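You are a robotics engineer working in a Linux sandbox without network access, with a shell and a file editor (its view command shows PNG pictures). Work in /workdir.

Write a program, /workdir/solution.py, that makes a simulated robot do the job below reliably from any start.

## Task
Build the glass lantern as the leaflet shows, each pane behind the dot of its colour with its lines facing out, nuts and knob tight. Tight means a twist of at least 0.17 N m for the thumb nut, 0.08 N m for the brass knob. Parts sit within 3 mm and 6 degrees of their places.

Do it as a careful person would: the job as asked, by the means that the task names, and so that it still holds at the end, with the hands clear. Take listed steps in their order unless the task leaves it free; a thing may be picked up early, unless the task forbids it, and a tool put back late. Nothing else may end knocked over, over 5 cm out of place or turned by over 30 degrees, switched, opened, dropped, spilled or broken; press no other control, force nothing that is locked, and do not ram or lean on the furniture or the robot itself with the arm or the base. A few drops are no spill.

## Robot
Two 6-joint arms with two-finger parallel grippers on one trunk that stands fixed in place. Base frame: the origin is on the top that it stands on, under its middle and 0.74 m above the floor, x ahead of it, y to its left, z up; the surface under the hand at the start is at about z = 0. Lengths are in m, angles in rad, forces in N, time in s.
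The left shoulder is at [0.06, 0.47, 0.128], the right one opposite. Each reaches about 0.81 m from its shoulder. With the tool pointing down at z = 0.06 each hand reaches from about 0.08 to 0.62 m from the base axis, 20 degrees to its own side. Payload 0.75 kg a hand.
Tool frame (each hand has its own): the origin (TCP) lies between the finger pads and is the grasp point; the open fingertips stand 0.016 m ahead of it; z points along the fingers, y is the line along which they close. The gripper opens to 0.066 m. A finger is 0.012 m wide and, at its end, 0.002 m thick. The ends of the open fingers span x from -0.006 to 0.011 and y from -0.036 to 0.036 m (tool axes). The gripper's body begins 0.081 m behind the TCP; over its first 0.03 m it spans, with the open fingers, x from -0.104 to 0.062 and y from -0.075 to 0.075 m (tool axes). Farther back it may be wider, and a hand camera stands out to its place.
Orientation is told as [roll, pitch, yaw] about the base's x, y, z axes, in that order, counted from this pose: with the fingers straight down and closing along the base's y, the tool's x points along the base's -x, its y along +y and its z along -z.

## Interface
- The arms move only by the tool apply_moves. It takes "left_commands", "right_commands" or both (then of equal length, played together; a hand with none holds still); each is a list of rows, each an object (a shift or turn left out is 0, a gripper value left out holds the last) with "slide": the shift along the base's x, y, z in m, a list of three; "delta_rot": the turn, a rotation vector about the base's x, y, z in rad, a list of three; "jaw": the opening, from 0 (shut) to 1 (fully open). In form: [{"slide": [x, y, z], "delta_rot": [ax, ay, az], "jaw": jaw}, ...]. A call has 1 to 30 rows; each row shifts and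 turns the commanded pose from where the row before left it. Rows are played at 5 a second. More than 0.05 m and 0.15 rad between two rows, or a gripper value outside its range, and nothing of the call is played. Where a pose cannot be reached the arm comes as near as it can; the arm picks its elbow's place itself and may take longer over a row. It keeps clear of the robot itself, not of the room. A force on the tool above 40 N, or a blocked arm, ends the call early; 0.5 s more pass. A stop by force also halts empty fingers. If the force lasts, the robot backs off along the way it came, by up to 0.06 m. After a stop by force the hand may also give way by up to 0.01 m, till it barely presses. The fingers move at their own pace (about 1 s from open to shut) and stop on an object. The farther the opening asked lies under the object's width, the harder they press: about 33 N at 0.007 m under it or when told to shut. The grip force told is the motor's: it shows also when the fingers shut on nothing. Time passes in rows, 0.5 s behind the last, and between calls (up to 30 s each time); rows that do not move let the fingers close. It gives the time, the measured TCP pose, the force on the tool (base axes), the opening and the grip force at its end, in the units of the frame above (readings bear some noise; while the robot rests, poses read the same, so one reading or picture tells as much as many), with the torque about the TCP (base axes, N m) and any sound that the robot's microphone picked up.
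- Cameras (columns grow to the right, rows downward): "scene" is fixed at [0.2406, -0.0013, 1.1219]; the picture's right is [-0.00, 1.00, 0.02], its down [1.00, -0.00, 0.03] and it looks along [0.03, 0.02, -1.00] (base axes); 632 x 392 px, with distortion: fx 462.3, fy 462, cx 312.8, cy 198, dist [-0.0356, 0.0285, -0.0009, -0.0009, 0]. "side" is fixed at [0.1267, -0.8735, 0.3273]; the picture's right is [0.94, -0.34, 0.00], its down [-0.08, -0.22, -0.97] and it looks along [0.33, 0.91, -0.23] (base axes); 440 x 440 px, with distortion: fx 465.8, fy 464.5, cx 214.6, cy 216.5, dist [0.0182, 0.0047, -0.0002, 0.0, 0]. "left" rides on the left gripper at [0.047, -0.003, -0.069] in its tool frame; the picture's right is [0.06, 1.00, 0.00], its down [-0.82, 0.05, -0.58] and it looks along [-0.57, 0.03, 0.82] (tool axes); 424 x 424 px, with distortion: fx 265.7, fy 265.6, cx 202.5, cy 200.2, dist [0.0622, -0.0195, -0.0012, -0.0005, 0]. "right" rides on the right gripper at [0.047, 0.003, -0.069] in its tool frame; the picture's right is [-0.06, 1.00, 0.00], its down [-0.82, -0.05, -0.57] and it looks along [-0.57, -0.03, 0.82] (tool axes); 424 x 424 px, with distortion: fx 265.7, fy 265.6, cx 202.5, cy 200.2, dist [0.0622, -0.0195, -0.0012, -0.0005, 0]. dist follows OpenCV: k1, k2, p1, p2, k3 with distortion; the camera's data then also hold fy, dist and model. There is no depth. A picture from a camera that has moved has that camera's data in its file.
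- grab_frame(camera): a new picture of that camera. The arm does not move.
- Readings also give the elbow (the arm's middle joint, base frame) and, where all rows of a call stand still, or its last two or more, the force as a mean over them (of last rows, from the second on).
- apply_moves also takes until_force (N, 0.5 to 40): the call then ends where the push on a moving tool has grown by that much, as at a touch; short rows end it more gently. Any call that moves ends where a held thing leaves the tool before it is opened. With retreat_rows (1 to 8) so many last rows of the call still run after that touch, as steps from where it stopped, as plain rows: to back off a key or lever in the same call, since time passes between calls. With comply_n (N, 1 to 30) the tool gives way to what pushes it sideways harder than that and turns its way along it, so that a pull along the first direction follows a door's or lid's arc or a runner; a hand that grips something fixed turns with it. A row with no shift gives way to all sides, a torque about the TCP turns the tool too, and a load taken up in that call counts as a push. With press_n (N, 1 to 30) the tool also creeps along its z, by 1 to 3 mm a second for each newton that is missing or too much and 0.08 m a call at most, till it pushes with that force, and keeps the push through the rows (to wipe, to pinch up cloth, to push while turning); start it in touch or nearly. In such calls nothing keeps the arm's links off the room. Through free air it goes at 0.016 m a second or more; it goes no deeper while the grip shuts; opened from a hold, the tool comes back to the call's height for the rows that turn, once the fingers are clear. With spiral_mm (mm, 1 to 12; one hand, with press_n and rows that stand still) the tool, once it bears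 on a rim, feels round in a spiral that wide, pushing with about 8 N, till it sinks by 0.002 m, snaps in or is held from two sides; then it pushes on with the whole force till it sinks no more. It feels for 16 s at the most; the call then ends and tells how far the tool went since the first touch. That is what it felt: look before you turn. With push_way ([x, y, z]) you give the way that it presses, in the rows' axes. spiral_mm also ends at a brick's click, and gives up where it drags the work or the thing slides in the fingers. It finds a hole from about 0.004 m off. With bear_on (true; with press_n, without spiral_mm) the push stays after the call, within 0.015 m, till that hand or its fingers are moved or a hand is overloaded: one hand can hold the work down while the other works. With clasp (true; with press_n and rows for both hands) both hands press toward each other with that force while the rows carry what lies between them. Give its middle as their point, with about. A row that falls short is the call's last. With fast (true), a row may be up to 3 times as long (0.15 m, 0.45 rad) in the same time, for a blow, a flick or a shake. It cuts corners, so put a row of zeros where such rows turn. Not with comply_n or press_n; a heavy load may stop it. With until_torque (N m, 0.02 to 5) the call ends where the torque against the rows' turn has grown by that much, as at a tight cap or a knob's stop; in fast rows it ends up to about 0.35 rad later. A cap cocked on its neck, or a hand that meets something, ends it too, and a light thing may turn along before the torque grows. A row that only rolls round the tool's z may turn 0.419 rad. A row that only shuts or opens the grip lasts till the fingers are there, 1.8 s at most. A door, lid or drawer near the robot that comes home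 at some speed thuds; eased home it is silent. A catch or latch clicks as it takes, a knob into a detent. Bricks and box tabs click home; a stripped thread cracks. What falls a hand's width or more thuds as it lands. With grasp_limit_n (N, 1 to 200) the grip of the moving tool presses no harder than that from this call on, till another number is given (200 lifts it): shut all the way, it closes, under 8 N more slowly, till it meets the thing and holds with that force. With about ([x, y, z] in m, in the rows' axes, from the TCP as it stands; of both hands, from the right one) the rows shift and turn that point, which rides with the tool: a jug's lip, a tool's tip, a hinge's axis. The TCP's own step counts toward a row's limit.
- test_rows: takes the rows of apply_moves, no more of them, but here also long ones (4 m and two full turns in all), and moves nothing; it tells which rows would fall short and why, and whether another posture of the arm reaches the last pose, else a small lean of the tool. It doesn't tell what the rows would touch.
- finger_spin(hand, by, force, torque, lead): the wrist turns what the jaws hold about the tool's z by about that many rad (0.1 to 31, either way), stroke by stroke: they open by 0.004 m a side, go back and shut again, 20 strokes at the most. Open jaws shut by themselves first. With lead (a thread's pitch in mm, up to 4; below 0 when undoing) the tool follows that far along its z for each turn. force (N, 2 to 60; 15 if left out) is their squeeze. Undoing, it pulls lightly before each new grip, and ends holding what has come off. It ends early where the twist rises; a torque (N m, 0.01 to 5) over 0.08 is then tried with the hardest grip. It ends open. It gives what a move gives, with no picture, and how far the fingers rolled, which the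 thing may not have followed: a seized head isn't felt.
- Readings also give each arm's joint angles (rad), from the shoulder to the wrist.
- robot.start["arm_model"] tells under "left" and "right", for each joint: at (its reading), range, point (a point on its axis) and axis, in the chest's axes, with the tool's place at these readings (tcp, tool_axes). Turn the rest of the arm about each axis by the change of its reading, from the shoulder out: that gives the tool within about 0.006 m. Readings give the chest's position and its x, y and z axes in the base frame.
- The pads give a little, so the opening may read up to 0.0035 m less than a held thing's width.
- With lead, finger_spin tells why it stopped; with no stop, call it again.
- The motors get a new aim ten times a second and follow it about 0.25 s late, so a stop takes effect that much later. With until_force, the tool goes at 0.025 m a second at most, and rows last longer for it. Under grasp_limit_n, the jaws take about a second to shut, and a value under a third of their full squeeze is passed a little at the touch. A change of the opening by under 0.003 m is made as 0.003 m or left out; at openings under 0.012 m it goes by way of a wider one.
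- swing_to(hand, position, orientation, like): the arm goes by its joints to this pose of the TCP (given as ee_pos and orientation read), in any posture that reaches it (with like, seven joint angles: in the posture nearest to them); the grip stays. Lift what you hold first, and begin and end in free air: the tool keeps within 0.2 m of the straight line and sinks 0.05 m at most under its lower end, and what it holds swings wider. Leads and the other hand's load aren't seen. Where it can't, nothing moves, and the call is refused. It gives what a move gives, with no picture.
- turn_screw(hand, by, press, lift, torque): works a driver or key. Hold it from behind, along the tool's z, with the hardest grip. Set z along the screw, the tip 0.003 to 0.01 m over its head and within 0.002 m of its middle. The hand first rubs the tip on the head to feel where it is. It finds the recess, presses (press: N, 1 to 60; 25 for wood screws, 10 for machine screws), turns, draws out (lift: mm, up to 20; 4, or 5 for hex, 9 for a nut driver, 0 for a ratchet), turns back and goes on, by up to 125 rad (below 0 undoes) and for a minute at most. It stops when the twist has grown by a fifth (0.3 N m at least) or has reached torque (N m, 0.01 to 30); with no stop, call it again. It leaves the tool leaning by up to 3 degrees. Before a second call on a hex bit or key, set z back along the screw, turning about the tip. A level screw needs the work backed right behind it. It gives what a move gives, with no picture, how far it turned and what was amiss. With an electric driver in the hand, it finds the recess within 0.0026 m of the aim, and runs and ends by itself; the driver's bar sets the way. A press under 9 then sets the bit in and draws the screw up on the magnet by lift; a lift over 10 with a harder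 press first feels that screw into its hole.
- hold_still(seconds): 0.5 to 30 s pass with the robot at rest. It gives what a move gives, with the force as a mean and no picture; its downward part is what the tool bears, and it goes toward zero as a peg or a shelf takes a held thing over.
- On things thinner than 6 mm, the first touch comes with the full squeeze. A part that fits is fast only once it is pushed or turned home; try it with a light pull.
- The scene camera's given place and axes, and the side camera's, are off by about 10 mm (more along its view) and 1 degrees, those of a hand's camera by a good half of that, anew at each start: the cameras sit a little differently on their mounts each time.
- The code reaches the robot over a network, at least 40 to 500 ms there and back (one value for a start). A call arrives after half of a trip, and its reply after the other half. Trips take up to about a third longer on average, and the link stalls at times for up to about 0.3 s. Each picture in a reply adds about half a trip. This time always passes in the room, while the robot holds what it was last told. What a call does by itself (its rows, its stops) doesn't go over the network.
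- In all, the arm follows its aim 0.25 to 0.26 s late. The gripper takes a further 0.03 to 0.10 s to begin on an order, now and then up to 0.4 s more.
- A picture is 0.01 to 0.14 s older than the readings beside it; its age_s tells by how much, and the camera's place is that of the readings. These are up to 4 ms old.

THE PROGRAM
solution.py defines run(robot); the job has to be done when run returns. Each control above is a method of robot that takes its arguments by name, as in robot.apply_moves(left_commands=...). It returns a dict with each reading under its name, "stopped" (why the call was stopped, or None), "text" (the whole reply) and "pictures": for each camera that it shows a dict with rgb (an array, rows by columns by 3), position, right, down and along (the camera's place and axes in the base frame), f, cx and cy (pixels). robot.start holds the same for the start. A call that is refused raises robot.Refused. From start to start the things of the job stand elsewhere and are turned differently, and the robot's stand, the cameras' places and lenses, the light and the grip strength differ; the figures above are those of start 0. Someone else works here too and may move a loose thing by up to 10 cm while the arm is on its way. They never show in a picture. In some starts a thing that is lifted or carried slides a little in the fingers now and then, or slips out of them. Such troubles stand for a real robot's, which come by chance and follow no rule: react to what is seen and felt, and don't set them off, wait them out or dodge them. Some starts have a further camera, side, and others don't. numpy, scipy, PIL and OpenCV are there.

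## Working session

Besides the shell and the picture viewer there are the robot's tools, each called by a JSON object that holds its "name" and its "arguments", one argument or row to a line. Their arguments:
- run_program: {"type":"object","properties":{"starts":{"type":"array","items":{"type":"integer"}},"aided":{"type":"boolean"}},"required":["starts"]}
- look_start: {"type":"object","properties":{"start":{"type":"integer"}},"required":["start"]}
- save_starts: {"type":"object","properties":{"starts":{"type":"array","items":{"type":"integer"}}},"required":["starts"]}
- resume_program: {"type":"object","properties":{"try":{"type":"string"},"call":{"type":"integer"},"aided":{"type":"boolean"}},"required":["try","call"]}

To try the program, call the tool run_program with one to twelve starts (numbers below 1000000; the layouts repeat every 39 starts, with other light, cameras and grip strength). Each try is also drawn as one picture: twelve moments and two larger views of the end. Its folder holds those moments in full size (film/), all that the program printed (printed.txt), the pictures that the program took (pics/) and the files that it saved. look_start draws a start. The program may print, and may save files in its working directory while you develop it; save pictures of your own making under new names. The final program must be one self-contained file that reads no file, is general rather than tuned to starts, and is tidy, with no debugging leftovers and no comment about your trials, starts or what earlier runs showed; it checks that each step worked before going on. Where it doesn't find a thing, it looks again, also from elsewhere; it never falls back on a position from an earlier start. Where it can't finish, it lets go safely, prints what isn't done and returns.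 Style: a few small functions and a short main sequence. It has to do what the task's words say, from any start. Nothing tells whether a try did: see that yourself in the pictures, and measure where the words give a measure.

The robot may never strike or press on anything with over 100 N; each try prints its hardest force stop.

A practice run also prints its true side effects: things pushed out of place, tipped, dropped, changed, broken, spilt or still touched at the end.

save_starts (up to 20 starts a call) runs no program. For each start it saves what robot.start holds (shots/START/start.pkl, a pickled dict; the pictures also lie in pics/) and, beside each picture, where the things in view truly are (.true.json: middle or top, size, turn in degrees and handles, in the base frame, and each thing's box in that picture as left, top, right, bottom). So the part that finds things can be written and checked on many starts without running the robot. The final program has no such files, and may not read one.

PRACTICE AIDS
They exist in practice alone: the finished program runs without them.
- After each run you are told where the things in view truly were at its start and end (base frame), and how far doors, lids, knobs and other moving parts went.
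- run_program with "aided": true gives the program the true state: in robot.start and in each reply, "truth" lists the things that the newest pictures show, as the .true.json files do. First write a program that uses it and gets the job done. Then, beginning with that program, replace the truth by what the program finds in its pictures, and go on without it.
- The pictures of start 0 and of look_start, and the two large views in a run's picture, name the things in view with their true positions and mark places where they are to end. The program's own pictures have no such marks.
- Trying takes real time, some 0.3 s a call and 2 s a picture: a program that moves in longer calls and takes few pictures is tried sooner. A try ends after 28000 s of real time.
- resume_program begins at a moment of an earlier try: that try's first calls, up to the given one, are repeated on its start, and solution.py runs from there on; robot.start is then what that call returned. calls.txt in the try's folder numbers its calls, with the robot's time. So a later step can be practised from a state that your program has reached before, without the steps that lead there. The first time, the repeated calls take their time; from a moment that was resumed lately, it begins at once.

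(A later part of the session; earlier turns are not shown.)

```bash
cd /workdir; cat src/a_geometry.py src/b_arm.py
```

```text
"""Builds the glass lantern with two arms, guided by 3-D outline models fitted to the pictures.

Poses are 4 x 4 matrices in the base frame. A part's own origin is the middle of its underside.
"""
import collections
import copy
import functools
import itertools

import cv2
import numpy as np
from numpy.linalg import inv, norm
from scipy import ndimage
from scipy.optimize import least_squares, linear_sum_assignment
from scipy.spatial import ConvexHull
from scipy.spatial.transform import Rotation

X, Y, Z = np.eye(3)
DOWN = np.diag([-1.0, 1.0, -1.0])
SIXTH = np.pi / 3


class Trouble(Exception):
    """A step did not work out."""


# ---------------------------------------------------------------- geometry

def rot(vector):
    return cv2.Rodrigues(np.array(vector, float))[0]


def pose(position=(0, 0, 0), axes=np.eye(3)):
    T = np.eye(4)
    T[:3, :3], T[:3, 3] = axes, position
    return T


def motion(six):
    return pose(six[:3], rot(six[3:]))


def six_of(T):
    return np.r_[T[:3, 3], Rotation.from_matrix(T[:3, :3]).as_rotvec()]


def upright(position, yaw=0.0):
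    return pose(position, rot(Z * yaw))


def lifted(T, height):
    return pose(Z * height) @ T


def turned_about(T, pivot, vector):
    return pose(pivot, rot(vector)) @ pose(-pivot) @ T


def carry(T, points):
    return points @ T[:3, :3].T + T[:3, 3]


def heading(angle):
    return np.stack([np.cos(angle), np.sin(angle), np.zeros_like(angle)], -1)


def bearing(vector):
    return np.arctan2(vector[1], vector[0])


def wrap(angle, period=2 * np.pi):
    return (angle + period / 2) % period - period / 2


def apart(A, B):
    """Level distance between the origins of two poses."""
    return norm(A[:2, 3] - B[:2, 3])


def tool_axes(azimuth, lean=np.zeros(3)):
    """Fingers down and the camera facing the azimuth, then tipped by the level rotation vector lean."""
    return rot(lean) @ rot(Z * azimuth) @ DOWN


def tipping(towards, angle):
    """The lean that points the fingers by an angle towards an azimuth."""
    return angle * heading(towards - np.pi / 2)


def lean_of(T):
    axis = np.cross(-Z, T[:3, 2])
    return axis * np.arctan2(norm(axis), -T[2, 2]) / max(norm(axis), 1e-12)


class Solid:
    """A convex body, kept as its bounding planes and as points along its edges."""

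    def __init__(self, corners):
        corners = np.array(corners, float)
        hull = ConvexHull(corners)
        self.planes = hull.equations[np.unique(hull.equations.round(6), axis=0, return_index=True)[1]]
        touches = np.abs(corners @ self.planes[:, :3].T + self.planes[:, 3]) < 1e-6
        points = np.vstack([np.linspace(corners[i], corners[j], 2 + int(norm(corners[i] - corners[j]) / 0.01))
                            for i, j in itertools.combinations(hull.vertices, 2)
                            if (touches[i] & touches[j]).sum() > 1])
        self.points = points[np.unique((points / 0.006).round(), axis=0, return_index=True)[1]]
        self.middle = corners.mean(0)
        self.radius = norm(corners - self.middle, axis=1).max()

    def at(self, T):
        moved = copy.copy(self)
        moved.planes, moved.points, moved.middle = self.planes @ inv(T), carry(T, self.points), carry(T, self.middle)
        return moved

    def distance(self, points):
        return (points @ self.planes[:, :3].T + self.planes[:, 3]).max(-1)

    def hides(self, points, eye, margin):
        """Which of the points lie behind the body, grown by the margin, as seen from the eye."""
        outside = points @ self.planes[:, :3].T + self.planes[:, 3] - margin
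        rate = (eye - points) @ self.planes[:, :3].T
        crossing = -outside / np.where(rate == 0, 1e-12, rate)
        return np.where(rate < 0, crossing, 0).max(1).clip(0) < np.where(rate < 0, 1, crossing).min(1).clip(None, 1)


def box(xs, ys, zs):
    return Solid(list(itertools.product(xs, ys, zs)))


def lathe(profile, at=np.zeros(3), sides=12):
    """A convex body of revolution from (radius, height) pairs."""
    around = heading(np.arange(sides) * 2 * np.pi / sides)
    return Solid(np.vstack([at + r * around + z * Z for r, z in profile]))


def gap(bodies, obstacles, enough=0.03):
    """The least distance between two lists of solids, as far as it is less than enough."""
    for a, b in itertools.product(bodies, obstacles):
        if b.distance(a.middle) - a.radius < enough and a.distance(b.middle) - b.radius < enough:
            enough = min(enough, a.distance(b.points).min(), b.distance(a.points).min())
    return enough


# ---------------------------------------------------------------- the arms

JOINT_LOW = np.array([-3.0, -1.5, 0.2, -2.8, 0.3, -3.02])
JOINT_HIGH = np.array([3.0, 1.36, 2.8, 2.8, 2.12, 3.02])
WRIST_REACH = 0.595
OPEN = 0.066
FINGER = Solid([(x * half, y, z) for half, ys, z in [(0.0065, (0, 0.002), 0.016), (0.03, (0.002, 0.025), -0.048),
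                                                     (0.022, (0.002, 0.028), -0.081)] for x in (-1, 1) for y in ys])
HAND = [box((-0.033, 0.033), (-0.078, 0.078), (-0.112, -0.081)),
        box((-0.045, 0.045), (-0.05, 0.05), (-0.24, -0.112)),
        box((0.03, 0.063), (-0.013, 0.013), (-0.11, -0.066)),
        box((-0.105, -0.03), (-0.025, 0.025), (-0.15, -0.09))]
HAND_POINTS = np.vstack([FINGER.points * [side, side, 1] + side * 0.03 * Y for side in (1, -1)] + [part.points for part in HAND])


def fingers(T, opening):
    return [FINGER.at(T @ pose(side * opening / 2 * Y, np.diag([side, side, 1]))) for side in (1, -1)]


def hand(T, opening):
    return fingers(T, opening) + [solid.at(T) for solid in HAND]


def friction(q):
    """The middle and the half width of the band within which a joint does not follow its command."""
    forearm = np.sin(q[1] + q[2])
    load = np.sin(q[1]) + forearm
    return (np.array([0, 3.8 * forearm - 18 * load, -6.8 * forearm, 0, 0, 0]) / 1000,
            np.array([2.2, 4.3 + 10.5 * load, 8.5, 1.7, 4.5, 2]) / 1000)


def give(q):
    """How far the commands must lie beyond the joints for each newton that the upright tool pushes down with."""
    forearm = np.sin(q[1] + q[2])
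    return np.array([0, np.sin(q[1]) + forearm, forearm, 0, 0, 0]) * 0.0023


def rows_between(A, B):
    slide, turn = B[:3, 3] - A[:3, 3], six_of(B @ inv(A))[3:]
    count = 1 + int(max(norm(slide) / 0.048, norm(turn) / 0.145))
    return [{"slide": list(slide / count), "delta_rot": list(turn / count)} for _ in range(count)]


class Arm:
    """One arm, moved in true poses: its joint offsets and its friction are made up for here."""

    def __init__(self, robot, side):
        self.robot, self.side = robot, side
        model = robot.start["arm_model"][side]
        chain = np.vstack([np.array(model["point"])[[1, 3, 5]], model["tcp"]])
        self.shoulder = chain[0] + robot.start["chest position"]
        self.links = norm(np.diff(chain, axis=0), axis=1)
        self.feet = [lathe([(0.117, 0), (0.117, 0.07), (0.09, 0.095)], self.shoulder * [1, 1, 0], 24),
                     lathe([(0.058, 0), (0.058, 0.075)], sides=24)]
        self.offsets, self.shift = np.zeros(6), np.zeros(3)
        self.sightings = []
        self.held = None
        self.grip = None
        self.read(robot.start)
        self.bracket = inv(self.tcp) @ camera_pose(robot.start["pictures"][side])
        self.mount = self.bracket
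        self.aim = self.resting_aim

    def forward(self, q):
        T = pose(self.shoulder, rot(Z * q[0]) @ rot(Y * q[1])) @ pose(Z * self.links[0], rot(Y * q[2]))
        return T @ pose(Z * self.links[1], rot(Z * q[3]) @ rot(Y * q[4])) @ pose(Z * self.links[2], rot(Z * q[5]))

    def wrist(self, T):
        return T[:3, 3] - self.links[2] * T[:3, 2] - self.shoulder

    def joints(self, T):
        wrist, (upper, fore, _) = self.wrist(T), self.links
        elbow = np.arccos(np.clip((wrist @ wrist - upper ** 2 - fore ** 2) / (2 * upper * fore), -1, 1))
        pitch = np.arctan2(norm(wrist[:2]), wrist[2]) - np.arctan2(fore * np.sin(elbow), upper + fore * np.cos(elbow))
        M = (rot(Z * bearing(wrist)) @ rot(Y * (pitch + elbow))).T @ T[:3, :3]
        return np.array([bearing(wrist), pitch, elbow, np.arctan2(M[1, 2], M[0, 2]),
                         np.arccos(np.clip(M[2, 2], -1, 1)), np.arctan2(M[2, 1], -M[2, 0])])

    def readings_for(self, T):
        return wrap(self.joints(T) - self.offsets)

    def reaches(self, T):
        """Whether the joints allow a pose, and the robot does not take it to be too near the arm's foot or the trunk's."""
        q = self.readings_for(T)
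        for foot in self.feet:
            if foot.distance(T[:3, 3]) < 0.1 and foot.distance(carry(self.forward(q), HAND_POINTS)).min() < 0:
                return False
        return norm(self.wrist(T)) < WRIST_REACH + 0.001 and (JOINT_LOW < q).all() and (q < JOINT_HIGH).all()

    def within_reach(self, T, pivot=None):
        """The pose, tipped about the pivot just as far as the arm's length and the bend of its wrist need."""
        pivot = T[:3, 3] if pivot is None else pivot
        for _ in range(40):
            wrist = self.wrist(T)
            excess = norm(wrist) - WRIST_REACH
            if excess > 1e-4:
                gain = np.cross(wrist / norm(wrist), wrist + self.shoulder - pivot) * [1, 1, 0]
                T = turned_about(T, pivot, gain / norm(gain) * min(0.05, excess / norm(gain)))
                continue
            q = self.joints(T)
            overbent = q[4] - self.offsets[4] - JOINT_HIGH[4]
            if overbent < 0:
                break
            T = turned_about(T, pivot, T[:3, :3] @ rot(-q[5] * Z) @ Y * -min(0.05, overbent + 0.002))
        return T

    def span(self, points):
        """The level distance from the shoulder."""
        return norm((points - self.shoulder)[..., :2], axis=-1)

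    def radial(self, position):
        return bearing(position - self.shoulder)

    @property
    def tcp(self):
        return self.forward(self.q + self.offsets)

    @property
    def resting_aim(self):
        """About where the robot itself sets the joints' commands, at the start and after a stop."""
        return self.q + 1.2 * friction(self.q)[0]

    def read(self, reply):
        axes = Rotation.from_euler("xyz", reply[self.side + "_orientation"]).as_matrix() @ DOWN
        self.reading = pose(reply[self.side + "_ee_pos"], axes)
        self.q = self.joints(pose(self.shift) @ self.reading)
        self.opening = reply[self.side + "_gripper_width"]
        self.reply = reply
        self.carry_along()

    def carry_along(self):
        if self.held:
            self.held.pose = self.tcp @ self.grip

    def attitude(self, T):
        """A pose as position, lean and an azimuth that counts whole turns the way the wrist joint does."""
        lean, q = lean_of(T), self.readings_for(T)
        azimuth = bearing((rot(-lean) @ T[:3, :3] @ DOWN)[:, 0])
        return np.r_[T[:3, 3], lean, q[0] - q[5] + wrap(azimuth - q[0] + q[5])]

    def line(self, A, B, stride=0.035):
        """Evenly spaced poses from A (left out) to B."""
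        a, b = self.attitude(A), self.attitude(B)
        count = 1 + int(max(norm((b - a)[:3]) / stride, norm((b - a)[3:]) / 0.12))
        return [self.within_reach(pose(s[:3], tool_axes(s[6], s[3:6]))) for s in np.linspace(a, b, count + 1)[1:]]

    def command(self, rows, **options):
        try:
            self.read(self.robot.apply_moves(**{self.side + "_commands": rows}, **options))
        except self.robot.Refused as refusal:
            self.aim = self.resting_aim
            raise Trouble(refusal) from refusal
        if self.reply["stopped"] or "out of reach" in self.reply["text"]:
            self.aim = self.resting_aim
            return False
        return True

    def play(self, aims, opening=None, pause=1, **options):
        """Takes the joints' commands through the aims; tells whether nothing stopped it."""
        rows = []
        for aim in aims:
            rows += rows_between(self.forward(self.aim), self.forward(aim))
            self.aim = aim
        rows += [{"slide": [0, 0, 0]} for _ in range(pause)]
        if opening is not None:
            rows[0]["jaw"] = opening / OPEN
        return all(self.command(rows[first:first + 30], **options) for first in range(0, len(rows), 30))

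    def follow(self, path, opening=None, learn=0.3):
        """Moves through the poses, and learns this share of what the arm is left off the last one."""
        aims, q = [], self.q
        for T in path:
            goal = self.readings_for(T)
            sag, band = friction(goal)
            aims.append(goal + sag + np.clip(20 * (goal - q), -band, band))
            q = (q + goal) / 2
        if not self.play(aims, opening):
            raise Trouble(self.reply["stopped"] or "the %s arm does not get there" % self.side)
        self.aim = self.aim - learn * (goal - self.q)

    def go(self, *goals, stride=0.035, **options):
        """Moves in straight lines through the goals, easing into the last."""
        path = [self.tcp]
        for goal in goals:
            path += self.line(path[-1], goal, stride)
        a, b = self.attitude(path[-2]), self.attitude(path[-1])
        if norm(a - b) > 0.008:
            path[-1:-1] = [pose(s[:3], tool_axes(s[6], s[3:6])) for s in (b + 0.4 * (a - b), b + 0.1 * (a - b))]
        self.follow(path[1:], **options)

    def alight(self, T):
        """Comes down on a pose from above, the last of the way by what the readings show to be left, unless it is blocked."""
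        self.go(*[self.within_reach(lifted(T, height)) for height in (0.01, 0.0025)], stride=0.01)
        for _ in range(5):
            lagging = 0.0009 < (self.tcp - T)[2, 3] < 0.008 and self.reply[self.side + "_ft_force"][2] < 16
            if not lagging or not self.play([self.aim + 0.8 * (self.readings_for(T) - self.q)]):
                break

    def relax(self):
        """Takes back any push, by commanding the pose that the arm is in."""
        self.play([self.q + friction(self.q)[0]])

    def jaws(self, opening, force=None):
        limit = {} if force is None else {"grasp_limit_n": force}
        self.command([{"jaw": opening / OPEN}], **limit)
```

```bash
cd /workdir; cat src/c_vision.py src/d_shapes.py
```

```text
# ---------------------------------------------------------------- pictures

def camera_pose(picture):
    axes = np.array([picture["right"], picture["down"], picture["along"]]).T
    return pose(picture["position"], Rotation.from_matrix(axes).as_matrix())


def sample(image, uv):
    uv = uv.astype(np.float32)
    return cv2.remap(image, uv[..., 0], uv[..., 1], cv2.INTER_CUBIC, borderMode=cv2.BORDER_REPLICATE)


def grain_of(image, faint):
    """How clearly an edge runs through each pixel, as a vector at twice the angle of its normal."""
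    smooth = np.log(cv2.GaussianBlur(image.clip(0), (0, 0), 0.7) + 40)
    gx, gy = (cv2.Sobel(smooth, cv2.CV_32F, *order) for order in ((1, 0), (0, 1)))
    xx, yy, xy = (cv2.transform(a * b, np.ones((1, 3))) for a, b in ((gx, gx), (gy, gy), (gx, gy)))
    return np.dstack([xx - yy, 2 * xy]) / (xx + yy + faint)[..., None]


def tint_of(rgb):
    """Red over green, green over blue, and brightness, as logarithms."""
    return np.log(rgb.clip(0) + 12) @ np.array([[1, 0, 0], [-1, 1, 1], [0, -1, 0]], np.float32)


class View:
    """A picture with its lens, its camera's pose and, in the camera's frame, the fingers that hide some of it."""

    def __init__(self, picture):
        self.rgb = picture["rgb"]
        self.focal = np.array([picture["f"], picture.get("fy", picture["f"])])
        self.centre = np.array([picture["cx"], picture["cy"]])
        self.distortion = np.array(picture.get("dist", np.zeros(5)), float)
        self.pose = camera_pose(picture)
        self.blinds = []

    @property
    def image(self):
        return self.rgb.astype(np.float32)

    def project(self, points):
        p = carry(inv(self.pose), points)
        x, y = np.moveaxis(p[..., :2] / np.maximum(p[..., 2:], 1e-3), -1, 0).clip(-3, 3)
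        k1, k2, p1, p2, k3 = self.distortion
        r = np.minimum(x * x + y * y, 2)
        bulge = 1 + r * (k1 + r * (k2 + r * k3))
        return self.centre + self.focal * np.stack([x * bulge + 2 * p1 * x * y + p2 * (r + 2 * x * x),
                                                    y * bulge + 2 * p2 * x * y + p1 * (r + 2 * y * y)], -1)

    def rays(self, uv):
        flat = cv2.undistortPoints(((uv - self.centre) / self.focal).reshape(-1, 1, 2), np.eye(3), self.distortion)
        return np.c_[flat.reshape(-1, 2), np.ones(len(flat))] @ self.pose[:3, :3].T

    def grain(self):
        return cv2.GaussianBlur(grain_of(self.image, 0.1), (0, 0), 1.2)

    def unhidden(self):
        """A mask of the pixels that the blinds leave free."""
        height, width = self.rgb.shape[:2]
        uv = np.stack(np.meshgrid(np.arange(2.0, width, 4), np.arange(2.0, height, 4)), -1)
        free = self.shows(self.pose[:3, 3] + self.rays(uv)).reshape(uv.shape[:2]).astype(np.float32)
        return cv2.resize(cv2.erode(free, np.ones((3, 3))), (width, height))

    def frames(self, uv):
        return ((uv > 3) & (uv < np.array(self.rgb.shape[1::-1]) - 4)).all(-1)

    def shows(self, points, others=()):
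        seen, local = self.frames(self.project(points)), carry(inv(self.pose), points)
        for solid in self.blinds:
            seen[seen] = ~solid.hides(local[seen], 0 * Z, 0.0015)
        for solid in others:
            seen[seen] = ~solid.hides(points[seen], self.pose[:3, 3], 0.0005)
        return seen


# An outline is an array with a row for each point on an edge: the point, the edge's direction, a direction
# across it, and whether the picture gets brighter (1) or darker (-1) that way, or may do either (0).

def circle(radius, height, count, change=0, at=np.zeros(3)):
    angles = (np.arange(count) + 0.5) * 2 * np.pi / count
    out = heading(angles)
    return np.c_[at + radius * out + height * Z, heading(angles + np.pi / 2), out, np.full(count, change)]


def segment(a, b, across, count, change=0):
    a, b = np.array(a, float), np.array(b, float)
    share = (np.arange(count)[:, None] + 0.5) / count
    return np.c_[a + share * (b - a), np.tile(np.r_[(b - a) / norm(b - a), across, change], (count, 1))]


def flanks(profile, eye, count, change=0, at=np.zeros(3)):
    """The silhouette of a body of revolution."""
    lines, eye = [np.zeros((0, 10))], eye - at
    for (r0, z0), (r1, z1) in zip(profile, profile[1:]):
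        cosine = (r0 + (r1 - r0) * (eye[2] - z0) / (z1 - z0 + 1e-9)) / (norm(eye[:2]) + 1e-9)
        for side in (1, -1) if abs(cosine) < 1 else ():
            out = heading(bearing(eye) + side * np.arccos(cosine))
            lines.append(segment(at + r0 * out + z0 * Z, at + r1 * out + z1 * Z, out, count, change))
    return np.vstack(lines)


def outline_in(view, shape, T, others=()):
    """What a view shows of a shape's outline at a pose: points, pixels, normals and brightness changes."""
    eye = carry(inv(T), view.pose[:3, 3])
    outline = shape.outline(eye)
    for solid in () if shape.clear else shape.solids:
        outline = outline[~solid.hides(outline[:, :3], eye, -0.0002)]
    outline = outline[view.shows(carry(T, outline[:, :3]), others)]
    points = carry(T, outline[:, :3])
    uv = view.project(points)
    along, across = (view.project(points + 1e-4 * outline[:, i:i + 3] @ T[:3, :3].T) - uv for i in (3, 6))
    normal = along[:, ::-1] * [1, -1] / (norm(along, axis=1, keepdims=True) + 1e-12)
    normal *= np.where((normal * across).sum(1) < 0, -1, 1)[:, None]
    spread = norm(along, axis=1) * norm(points - view.pose[:3, 3], axis=1) > 0.12e-4 * view.focal[0]
    return points[spread], uv[spread], normal[spread], outline[spread, 9]


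def nearest_edges(view, uv, normal, change, span):
    """For each pixel, how far along its normal the likeliest edge lies, and how clear that edge is."""
    steps = np.arange(-span - 1, span + 1.01, 0.5)
    image, line = view.image, uv[:, None] + steps[:, None] * normal[:, None]
    profile = sum(sample(image, line + side * normal[:, None, ::-1] * [1, -1]) for side in (-1, 0, 1)) / 3
    slope = profile[:, 2:] - profile[:, :-2]
    strength = norm(slope, axis=2) * (change[:, None] * slope.sum(2) >= 0)
    strength *= 100 / (profile[:, 1:-1].max(2).clip(0) + 40)
    before, peak, after, steps = strength[:, :-2], strength[:, 1:-1], strength[:, 2:], steps[2:-2]
    score = np.minimum(peak, 25) * ((peak >= before) & (peak > after)) * np.exp(-(steps / span) ** 2)
    best = np.arange(len(uv)), score.argmax(1)
    bend = np.minimum(before[best] - 2 * peak[best] + after[best], -1e-6)
    clarity = np.clip((peak[best] - 3) / 12, 0, 1) * (score[best] > 0)
    return (steps[best[1]] + 0.25 * (before[best] - after[best]) / bend) * (clarity > 0), clarity


# A body is a list of parts or views that move as one, with the expected error along and about a frame's axes.
Body = collections.namedtuple("Body", "things frame freedom")
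FIXED = 1e-5


def edge_terms(view, part, bodies, others, span):
    """For each point seen of a part's outline: how the bodies' motions shift it, and the nearest edge."""
    points, uv, normal, change = outline_in(view, part.shape, part.pose, others)
    if not len(points):
        return np.zeros((0, 6 * len(bodies) + 2))
    pull = np.stack([((view.project(points + 1e-5 * axis) - uv) * normal).sum(1) / 1e-5 for axis in (X, Y, Z)], 1)
    slopes = [((part in things) - (view in things)) * slope @ frame[:3, :3]
              for things, frame, _ in bodies for slope in (pull, np.cross(points - frame[:3, 3], pull))]
    return np.column_stack(slopes + list(nearest_edges(view, uv, normal, change, span)))


def adjust(views, parts, bodies, spans=(8, 5, 3, 2, 2), others=()):
    """Moves the bodies till the parts' outlines lie on the edges in the views.

    Gives for each part how well each of its points has met an edge, and the information matrix."""
    prior = np.diag(np.concatenate([body.freedom for body in bodies]) ** -2)
    bodies, x = list(bodies), np.zeros(len(prior))
    for span in spans:
        solids = {part: part.solids for part in parts} if len(parts) > 1 else {}
        screens = [[solid for other in solids if other is not part for solid in solids[other]] for part in parts]
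        terms = [np.vstack([edge_terms(view, part, bodies, screen + list(others), span) for view in views])
                 for part, screen in zip(parts, screens)]
        rows = np.vstack(terms)
        J, offset, clarity, dx = rows[:, :-2], rows[:, -2], rows[:, -1], 0 * x
        for _ in range(4):
            weight = 2 * clarity / (1 + (3 * (offset - J @ dx) / span) ** 2) ** 2
            information = J.T @ (J * weight[:, None]) + prior
            dx = np.linalg.solve(information, J.T @ (weight * offset) - prior @ x)
        x += dx
        for index, (body, step) in enumerate(zip(bodies, dx.reshape(-1, 6))):
            bodies[index] = body._replace(frame=body.frame @ motion(step))
            for thing in body.things:
                thing.pose = bodies[index].frame @ inv(body.frame) @ thing.pose
    return [(np.abs(rows[:, -2] - rows[:, :-2] @ dx) < 1) * np.sqrt(rows[:, -1]) for rows in terms], information


def share_of(hits):
    return hits.sum() / max(len(hits), 10)


def fit(views, part, T, freedom, frame=None, spans=(8, 5, 3, 2, 2), others=()):
    """The pose near T that fits a part to the views, the share of its outline found and the information matrix."""
    part = copy.copy(part)
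    part.pose = T
    hits, information = adjust(views, [part], [Body([part], T if frame is None else frame, freedom)], spans, others)
    return part.pose, share_of(hits[0]), information


def scan(views, shape, T, reach, others=(), count=4):
    """The shifts of a pose, up to the reach along each axis, that put most of the outline on edges."""
    step = min(3 * norm(view.pose[:3, 3] - carry(T, shape.solids[0].middle)) / view.focal[0] for view in views)
    axes = [np.linspace(-r, r, 1 + 2 * min(int(r / step + 0.5), 16)) * (r > step / 2) for r in reach]
    shifts = np.stack(np.meshgrid(*axes, indexing="ij"), -1)
    score = np.zeros(shifts.shape[:3])
    for view in views:
        points, _, normal, _ = outline_in(view, shape, T, others)
        for point, (nx, ny) in list(zip(points, normal))[::1 + len(points) // 150]:
            u, v = np.moveaxis(view.project(point + shifts).round().astype(int), -1, 0)
            grain = view.grain[v.clip(0, len(view.grain) - 1), u.clip(0, view.grain.shape[1] - 1)]
            score += grain @ [nx * nx - ny * ny, 2 * nx * ny]
    peaks = score == ndimage.maximum_filter(score, 3)
    return [pose(shift) @ T for shift in shifts[peaks][np.argsort(-score[peaks])[:count]]]


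# ---------------------------------------------------------------- the parts

COLOURS = ["red", "orange", "yellow", "green", "blue", "purple"]
BASE_RADIUS, BASE_TOP, RAIL_TOP = 0.0954, 0.02, 0.0246
POST_HEIGHT, PANE_HEIGHT, RING_HEIGHT = 0.106, 0.1, 0.008
EAVES = BASE_TOP + POST_HEIGHT
ROOF = EAVES + RING_HEIGHT
RING_RADIUS, RING_BORE, ROD_CIRCLE = 0.088, 0.03, 0.072
PANE_CIRCLE = ROD_CIRCLE * np.cos(SIXTH / 2)
RODS = [ROD_CIRCLE * heading((k + 0.5) * SIXTH) for k in range(6)]
ROD_TOPS = [0.131, 0.143] * 3


class Shape:
    def __init__(self, outline, *solids, clear=False):
        self.outline, self.solids, self.clear = outline, solids, clear


def rim(radius, near, far, eye, count, change=0):
    """A circle that lies at one height on the eye's side, and at another beyond."""
    line = circle(radius, far, count, change)
    line[line[:, 6:9] @ eye > radius, 2] = near
    return line


def base_outline(eye):
    lines = [rim(BASE_RADIUS, 0.0017, BASE_TOP - 0.0033, eye, 90, 1)]
    for k in range(6):
        out, along = heading(k * SIXTH), heading(k * SIXTH + np.pi / 2)
        lines.append(circle(0.0096, BASE_TOP + 0.0003, 14, -1, 0.08 * out))
        for side in (1, -1):
            middle = (PANE_CIRCLE + side * 0.002) * out + RAIL_TOP * Z
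            lines.append(segment(middle - 0.026 * along, middle + 0.026 * along, side * out, 8, -1))
    return np.vstack(lines)


def rods_outline(eye):
    lines = [base_outline(eye)]
    for rod, top in zip(RODS, ROD_TOPS):
        lines += [flanks([(0.003, 0.03), (0.003, 0.122)], eye, 8, at=rod), circle(0.0021, top, 6, at=rod),
                  flanks([(0.003, 0.126), (0.003, top - 0.001)], eye, int((top - 0.124) / 0.002), at=rod)]
    return np.vstack(lines)


def post_outline(eye):
    """The grooves open a sixth of a turn to either side of the post's x axis."""
    skin = np.vstack([circle(0.012, POST_HEIGHT, 40), circle(0.012, 0, 24),
                      flanks([(0.012, 0), (0.012, POST_HEIGHT)], eye, 20)])
    lines, top = [circle(0.0034, POST_HEIGHT, 14, 1)], POST_HEIGHT * Z
    for angle in (SIXTH, -SIXTH):
        out, along = heading(angle), heading(angle + np.pi / 2)
        skin = skin[skin[:, 6:9] @ out < 0.95]
        lines.append(segment(0.006 * out - 0.003 * along + top, 0.006 * out + 0.003 * along + top, out, 6))
        for wall in (0.0035 * along, -0.0035 * along):
            lines.append(segment(0.0067 * out + wall + top, 0.011 * out + wall + top, -wall / norm(wall), 6))
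            lines.append(segment(0.0115 * out + wall, 0.0115 * out + wall + top, -wall / norm(wall), 6))
    return np.vstack(lines + [skin])


def pane_outline(eye):
    """The lined face looks along the pane's y axis."""
    lines, top = [], PANE_HEIGHT * Z
    for side in (1, -1):
        face, end = side * 0.003 * Y, side * 0.029 * X
        for level in (0 * Z, top):
            lines.append(segment(level + face - 0.028 * X, level + face + 0.028 * X, side * Y, 16))
            lines.append(segment(level + end - 0.002 * Y, level + end + 0.002 * Y, side * X, 4))
        lines += [segment(end + edge, end + edge + top, side * X, 12) for edge in (face, -face)]
    return np.vstack(lines)


def ring_outline(eye):
    lines = [rim(RING_RADIUS, 0.0006, RING_HEIGHT - 0.0006, eye, 160), rim(RING_BORE, RING_HEIGHT, 0, eye, 60)]
    return np.vstack(lines + [circle(0.0036, RING_HEIGHT, 16, 1, rod) for rod in RODS])


def cup_outline(eye):
    foot = circle(0.0242, 0, 36)
    return np.vstack([foot[foot[:, 6:9] @ eye > 0.025], circle(0.025, 0.032, 36), circle(0.0219, 0.032, 36),
                      circle(0.022, 0.0055, 36), flanks([(0.0242, 0), (0.025, 0.032)], eye, 8)])


def turned_shape(profiles, circles):
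    """A shape from convex (radius, height) profiles and its sharp rims as (radius, height)."""
    rims = [circle(r, z, 12 + int(r * 900)) for r, z in circles]
    return Shape(lambda eye: np.vstack(rims + [flanks(profile, eye, 8) for profile in profiles]),
                 *[lathe(profile, sides=16) for profile in profiles])


SHAPES = {
    "base": Shape(base_outline, lathe([(BASE_RADIUS, 0), (BASE_RADIUS, BASE_TOP - 0.0033)], sides=24),
                  *[lathe([(0.003, BASE_TOP), (0.003, top)], rod, 6) for rod, top in zip(RODS, ROD_TOPS)]),
    "cup": Shape(cup_outline, lathe([(0.0242, 0), (0.025, 0.032)], sides=16), clear=True),
    "candle": turned_shape([[(0.02, 0), (0.02, 0.0485)]], [(0.02, 0), (0.02, 0.0485)]),
    "post": Shape(post_outline, lathe([(0.012, 0), (0.012, POST_HEIGHT)])),
    "pane": Shape(pane_outline, box((-0.029, 0.029), (-0.003, 0.003), (0, PANE_HEIGHT))),
    "ring": Shape(ring_outline, lathe([(RING_RADIUS, 0), (RING_RADIUS, RING_HEIGHT)], sides=36), clear=True),
    "nut": turned_shape([[(0.0125, 0), (0.0125, 0.012)]], [(0.0125, 0), (0.0125, 0.012), (0.003, 0.012)]),
    "cap": turned_shape([[(0.034, 0.006), (0.034, 0.0075)], [(0.0213, 0), (0.0213, 0.0267)],
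                         [(0.026, 0.0267), (0.003, 0.0376)], [(0.003, 0.0376), (0.003, 0.0445)]],
                        [(0.034, 0.0075), (0.026, 0.0267)]),
    "knob": turned_shape([[(0.0076, 0), (0.0076, 0.008)], [(0.0076, 0.0083), (0.0125, 0.0115), (0.0125, 0.023), (0.001, 0.0295)]],
                         [(0.0076, 0), (0.0076, 0.008), (0.0125, 0.0115), (0.0125, 0.023)]),
}


class Part:
    def __init__(self, kind, T, colour=None):
        self.kind, self.pose, self.colour = kind, T, colour
        self.shape, self.handling = SHAPES[kind], HANDLING.get(kind)
        self.seated, self.lying = kind == "base", T[2, 2] < 0.7
        self.seat, self.refuges, self.watched_from = None, (), []

    @property
    def stays_lying(self):
        return self.handling is AS_IT_LIES.get(self.kind)

    @property
    def radius(self):
        return norm(self.shape.solids[0].points[:, :2], axis=1).max()

    @property
    def solids(self):
        return [solid.at(self.pose) for solid in self.shape.solids]


def solids_of(parts):
    return [solid for part in parts for solid in part.solids]
```

```bash
cd /workdir; cat src/e_calibrate.py src/f_bench.py; cat dev/pics.py; cat build.sh
```

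```text
# ---------------------------------------------------------------- looking and calibrating

Sighting = collections.namedtuple("Sighting", "view seen weight place")


def hand_view(arm, picture):
    """The view of a hand's camera, at its true pose."""
    view = View(picture)
    view.told, view.reading = view.pose, arm.reading
    arm.q = arm.joints(view.told @ inv(arm.bracket))
    arm.carry_along()
    view.pose = arm.tcp @ arm.mount
    view.blinds = fingers(inv(arm.mount), arm.opening)
    return view


def snap(arm):
    return hand_view(arm, arm.robot.grab_frame(camera=arm.side)["pictures"][arm.side])


def viewpoint(arm, target, azimuth, lean, distance, ahead=0.35):
    """A tool pose whose camera sees the target at an angle ahead of the way that the fingers point."""
    axes = tool_axes(azimuth, lean)
    eye = target - distance * axes @ [-np.sin(ahead), 0, np.cos(ahead)]
    return arm.within_reach(pose(eye - axes @ arm.mount[:3, 3], axes), target)


def match_readings(arm):
    """Finds the camera's bracket and the steady shift between the readings and the places told with pictures."""
    views = [sighting.view for sighting in arm.sightings]
    terms = np.vstack([np.c_[view.reading[:3, :3], np.eye(3)] for view in views] + [0.1 * np.eye(6)[3:]])
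    sums = np.concatenate([(view.told - view.reading)[:3, 3] for view in views] + [np.zeros(3)])
    place, arm.shift = np.linalg.lstsq(terms, sums, rcond=None)[0].reshape(2, 3)
    axes = Rotation.from_matrix([(inv(view.reading) @ view.told)[:3, :3] for view in views]).mean()
    arm.bracket = pose(place, axes.as_matrix())


def calibrate(arms, places):
    """Solves for the joint offsets, the cameras' mounts and the places where the base has stood."""
    starts = [upright(T[:3, 3] * [1, 1, 0], bearing(T[:3, 0])) for T in places]
    spread = np.r_[np.tile([0.03] * 6 + [0.005] * 3 + [0.01] * 3, 2), np.tile([0.05, 0.05, 0.2], len(places))]
    joints = [[arm.joints(sighting.view.told @ inv(arm.bracket)) for sighting in arm.sightings] for arm in arms]

    def unpack(x):
        return x[:24].reshape(2, 2, 6), [T @ upright([a, b, 0], c) for T, (a, b, c) in zip(starts, x[24:].reshape(-1, 3))]

    def misfit(x):
        errors, poses = unpack(x)
        return np.concatenate([x / spread] + [
            weight @ six_of(inv(arm.forward(q + offsets) @ arm.bracket @ motion(shift) @ seen) @ poses[place])
            for arm, (offsets, shift), angles in zip(arms, errors, joints)
            for q, (_, seen, weight, place) in zip(angles, arm.sightings)])

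    errors, places[:] = unpack(least_squares(misfit, 0 * spread, x_scale=spread, loss="soft_l1", f_scale=2).x)
    for arm, (offsets, shift) in zip(arms, errors):
        arm.offsets, arm.mount = offsets, arm.bracket @ motion(shift)


def record_sighting(arm, view, T, information, place):
    floor = np.diag([2e-4] * 3 + [5e-4] * 3) ** 2
    weight = np.linalg.cholesky(inv(inv(information) + floor)).T
    arm.sightings.append(Sighting(view, inv(view.pose) @ T, weight, place))
    match_readings(arm)


# ---------------------------------------------------------------- the bench

CELL = 0.002
CELLS = np.dstack(np.meshgrid(np.arange(-0.03, 0.82, CELL), np.arange(-0.64, 0.64, CELL), [0.0], indexing="ij"))
LOW_THINGS = Solid([(x, y, z) for x in (-0.1, 0.9) for y in (-0.9, 0.9) for z in (0, 0.05)])


class Bench:
    """The arms, and all that is known to stand on the table."""

    def __init__(self, robot):
        self.arms = [Arm(robot, "left"), Arm(robot, "right")]
        self.base = Part("base", pose())
        self.parts, self.places, self.dots, self.letdowns = [], [], [], []
        self.stands = [lathe([(0.046, 0), (0.046, 0.05)]), lathe([(0.022, 0), (0.022, 0.6)])]
        self.stands += [lathe([(0.1, 0), (0.1, 0.07), (0.08, 0.1)], arm.shoulder * [1, 1, 0]) for arm in self.arms]
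        self.walls = []
        self.clutter = np.ones(CELLS.shape[:2])
        self.surveys = 0
        self.builder, self.watcher = self.arms[0], None
        self.due, self.workpiece = None, None
        self.mismatch = pose()

    @property
    def fixtures(self):
        return self.stands + self.walls

    def obstacles(self, *without):
        return self.fixtures + solids_of(part for part in self.parts if part not in without)

    def other(self, arm):
        return self.arms[arm is self.arms[0]]

    def nearer_arm(self, T):
        return min(self.arms, key=lambda arm: arm.span(T[:3, 3]))

    def loose(self, kind):
        return [part for part in self.parts if part.kind == kind and not part.seated]

    def seated(self, kind):
        return [part for part in self.parts if part.kind == kind and part.seated]

    @property
    def built(self):
        return [part for part in self.parts if part.seated]

    def from_clutter(self, points):
        """How far points on the table are from the holders and from things that are no part of the job."""
        cells = np.moveaxis((points - CELLS[0, 0])[..., :2] / CELL, -1, 0)
        return ndimage.map_coordinates(self.clutter, cells, order=1, mode="nearest")

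    def room(self, points, *without):
        """How far points on the table are from anything at all."""
        distances = [solid.distance(points + Z * 0.007) for solid in self.obstacles(*without)]
        return np.min(distances + [self.from_clutter(points)], axis=0)

    def shift_lantern(self, change):
        for part in self.built:
            part.pose = change @ part.pose


def load_of(arm, T, opening):
    """The hand and what it holds, at a pose, with room for that to slide down in the fingers."""
    held = [solid.at(lifted(T @ arm.grip, -slide)) for solid in arm.held.shape.solids for slide in (0, 0.012)] if arm.held else []
    return hand(T, opening) + held


def park_pose(arm):
    return pose(arm.shoulder * [1, 1.17, 0] + [0.19, 0, 0.28], tool_axes(0.0))


def route(bench, arm, goal):
    """Corners of a way to the goal that rises, crosses over everything and comes down."""
    other, start, ways = bench.other(arm), arm.tcp, []
    obstacles = bench.obstacles(arm.held) + [LOW_THINGS] + hand(other.tcp, other.opening)
    homeward = (park_pose(arm) - (start + goal) / 2)[:3, 3] * [1, 1, 0]
    for detour, height in itertools.product((0 * X, homeward / 4, homeward / 2, 0.1 * X), (0.1, 0.15, 0.19, 0.23, 0.27, 0.31)):
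        corners = [arm.within_reach(lifted(T, max(0, height - T[2, 3]))) for T in (start, goal)]
        if detour.any():
            line = arm.line(*corners)
            corners.insert(1, arm.within_reach(pose(detour) @ line[len(line) // 2]))
        path = [T for pair in zip(corners, corners[1:]) for T in arm.line(*pair)]
        room = 0.03
        for T in path:
            room = gap(load_of(arm, T, OPEN), obstacles, room) if arm.reaches(T) else -1
            if room < 0:
                break
        ways.append((room, corners))
        if room > 0.022:
            break
    room, corners = max(ways, key=lambda way: round(way[0] / 0.003))
    if room < 0:
        raise Trouble("no free way for the %s arm" % arm.side)
    return corners + [goal] * int(corners[-1][2, 3] > goal[2, 3] + 0.001)


def park(bench, arm):
    if apart(arm.tcp, park_pose(arm)) > 0.05:
        arm.go(*route(bench, arm, park_pose(arm)), opening=None if arm.held else OPEN)


def travel(bench, arm, goal, **options):
    bench.watcher = None
    park(bench, bench.other(arm))
    arm.go(*route(bench, arm, goal), **options)


def first_free(bench, arm, poses, others=()):
    """The first of some poses that the open hand can take with room to spare."""
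    obstacles = bench.obstacles() + [LOW_THINGS] + list(others)
    for T in poses:
        if arm.reaches(T) and (arm.wrist(T) + arm.shoulder)[0] > 0.03 and gap(hand(T, OPEN), obstacles) > 0.025:
            return T
    raise Trouble("the %s hand has no room to look from" % arm.side)
import json,glob,numpy as np,cv2
from tools import *
def load(run):
    out=[]
    for f in sorted(glob.glob(f'runs/{run}/pics/*.json'),key=lambda f:int(f.split('/')[-1].split('_')[0])):
        j=json.load(open(f)); n,side=f.split('/')[-1][:-5].split('_'); out.append(dict(j,n=int(n),side=side,file=f[:-5]+'.png'))
    return out
import pickle
def picture(p): return dict(p,rgb=cv2.imread(p['file'])[...,::-1].copy())
def calibrated(run,start,pics,guess):
    """bench calibrated on these pictures of the base, which stands near the guess"""
    import solution as s
    class R: pass
    R.start=pickle.load(open(f'shots/{start}/start.pkl','rb'))
    b=s.Bench(R); b.base.pose=guess; b.places.append(guess); b.parts.append(b.base)
    for a in b.arms: a.opening=s.OPEN
    for p in pics:
        a=b.arms[p['side']=='right']; v=s.hand_view(a,picture(p)); T,sh,H=s._O['spot_base'](v,b.base.pose)
        if sh>.6:
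            W=np.linalg.cholesky(s.inv(s.inv(H)+np.diag([2e-4]*3+[5e-4]*3)**2)).T
            a.sightings.append(s.Sighting(v,s.inv(v.pose)@T,W,0)); s.calibrate(b.arms,b.places); b.base.pose=b.places[-1]
    print('sightings',[len(a.sightings) for a in b.arms],b.base.pose[:2,3])
    return b
def view_of(b,p,opening=.066):
    import solution as s
    a=b.arms[p["side"]=="right"]; a.opening=opening; v=s.hand_view(a,picture(p)); v.entry=None; return v
def bench_of(start):
    import solution as s
    class R: pass
    R.start=pickle.load(open(f'shots/{start}/start.pkl','rb')); b=s.Bench(R); c=pickle.load(open(f'tmp/cal{start}.pkl','rb'))
    for a,(o,m) in zip(b.arms,c): a.offsets,a.mount=o,m
    b.base.pose=c[2]; b.parts.append(b.base); return b
#!/bin/bash
# usage: build.sh [dev files...]   (no argument: the final program)
cd /workdir; cat src/*.py "$@" > solution.py; python3 -m py_compile solution.py && wc -l solution.py
```

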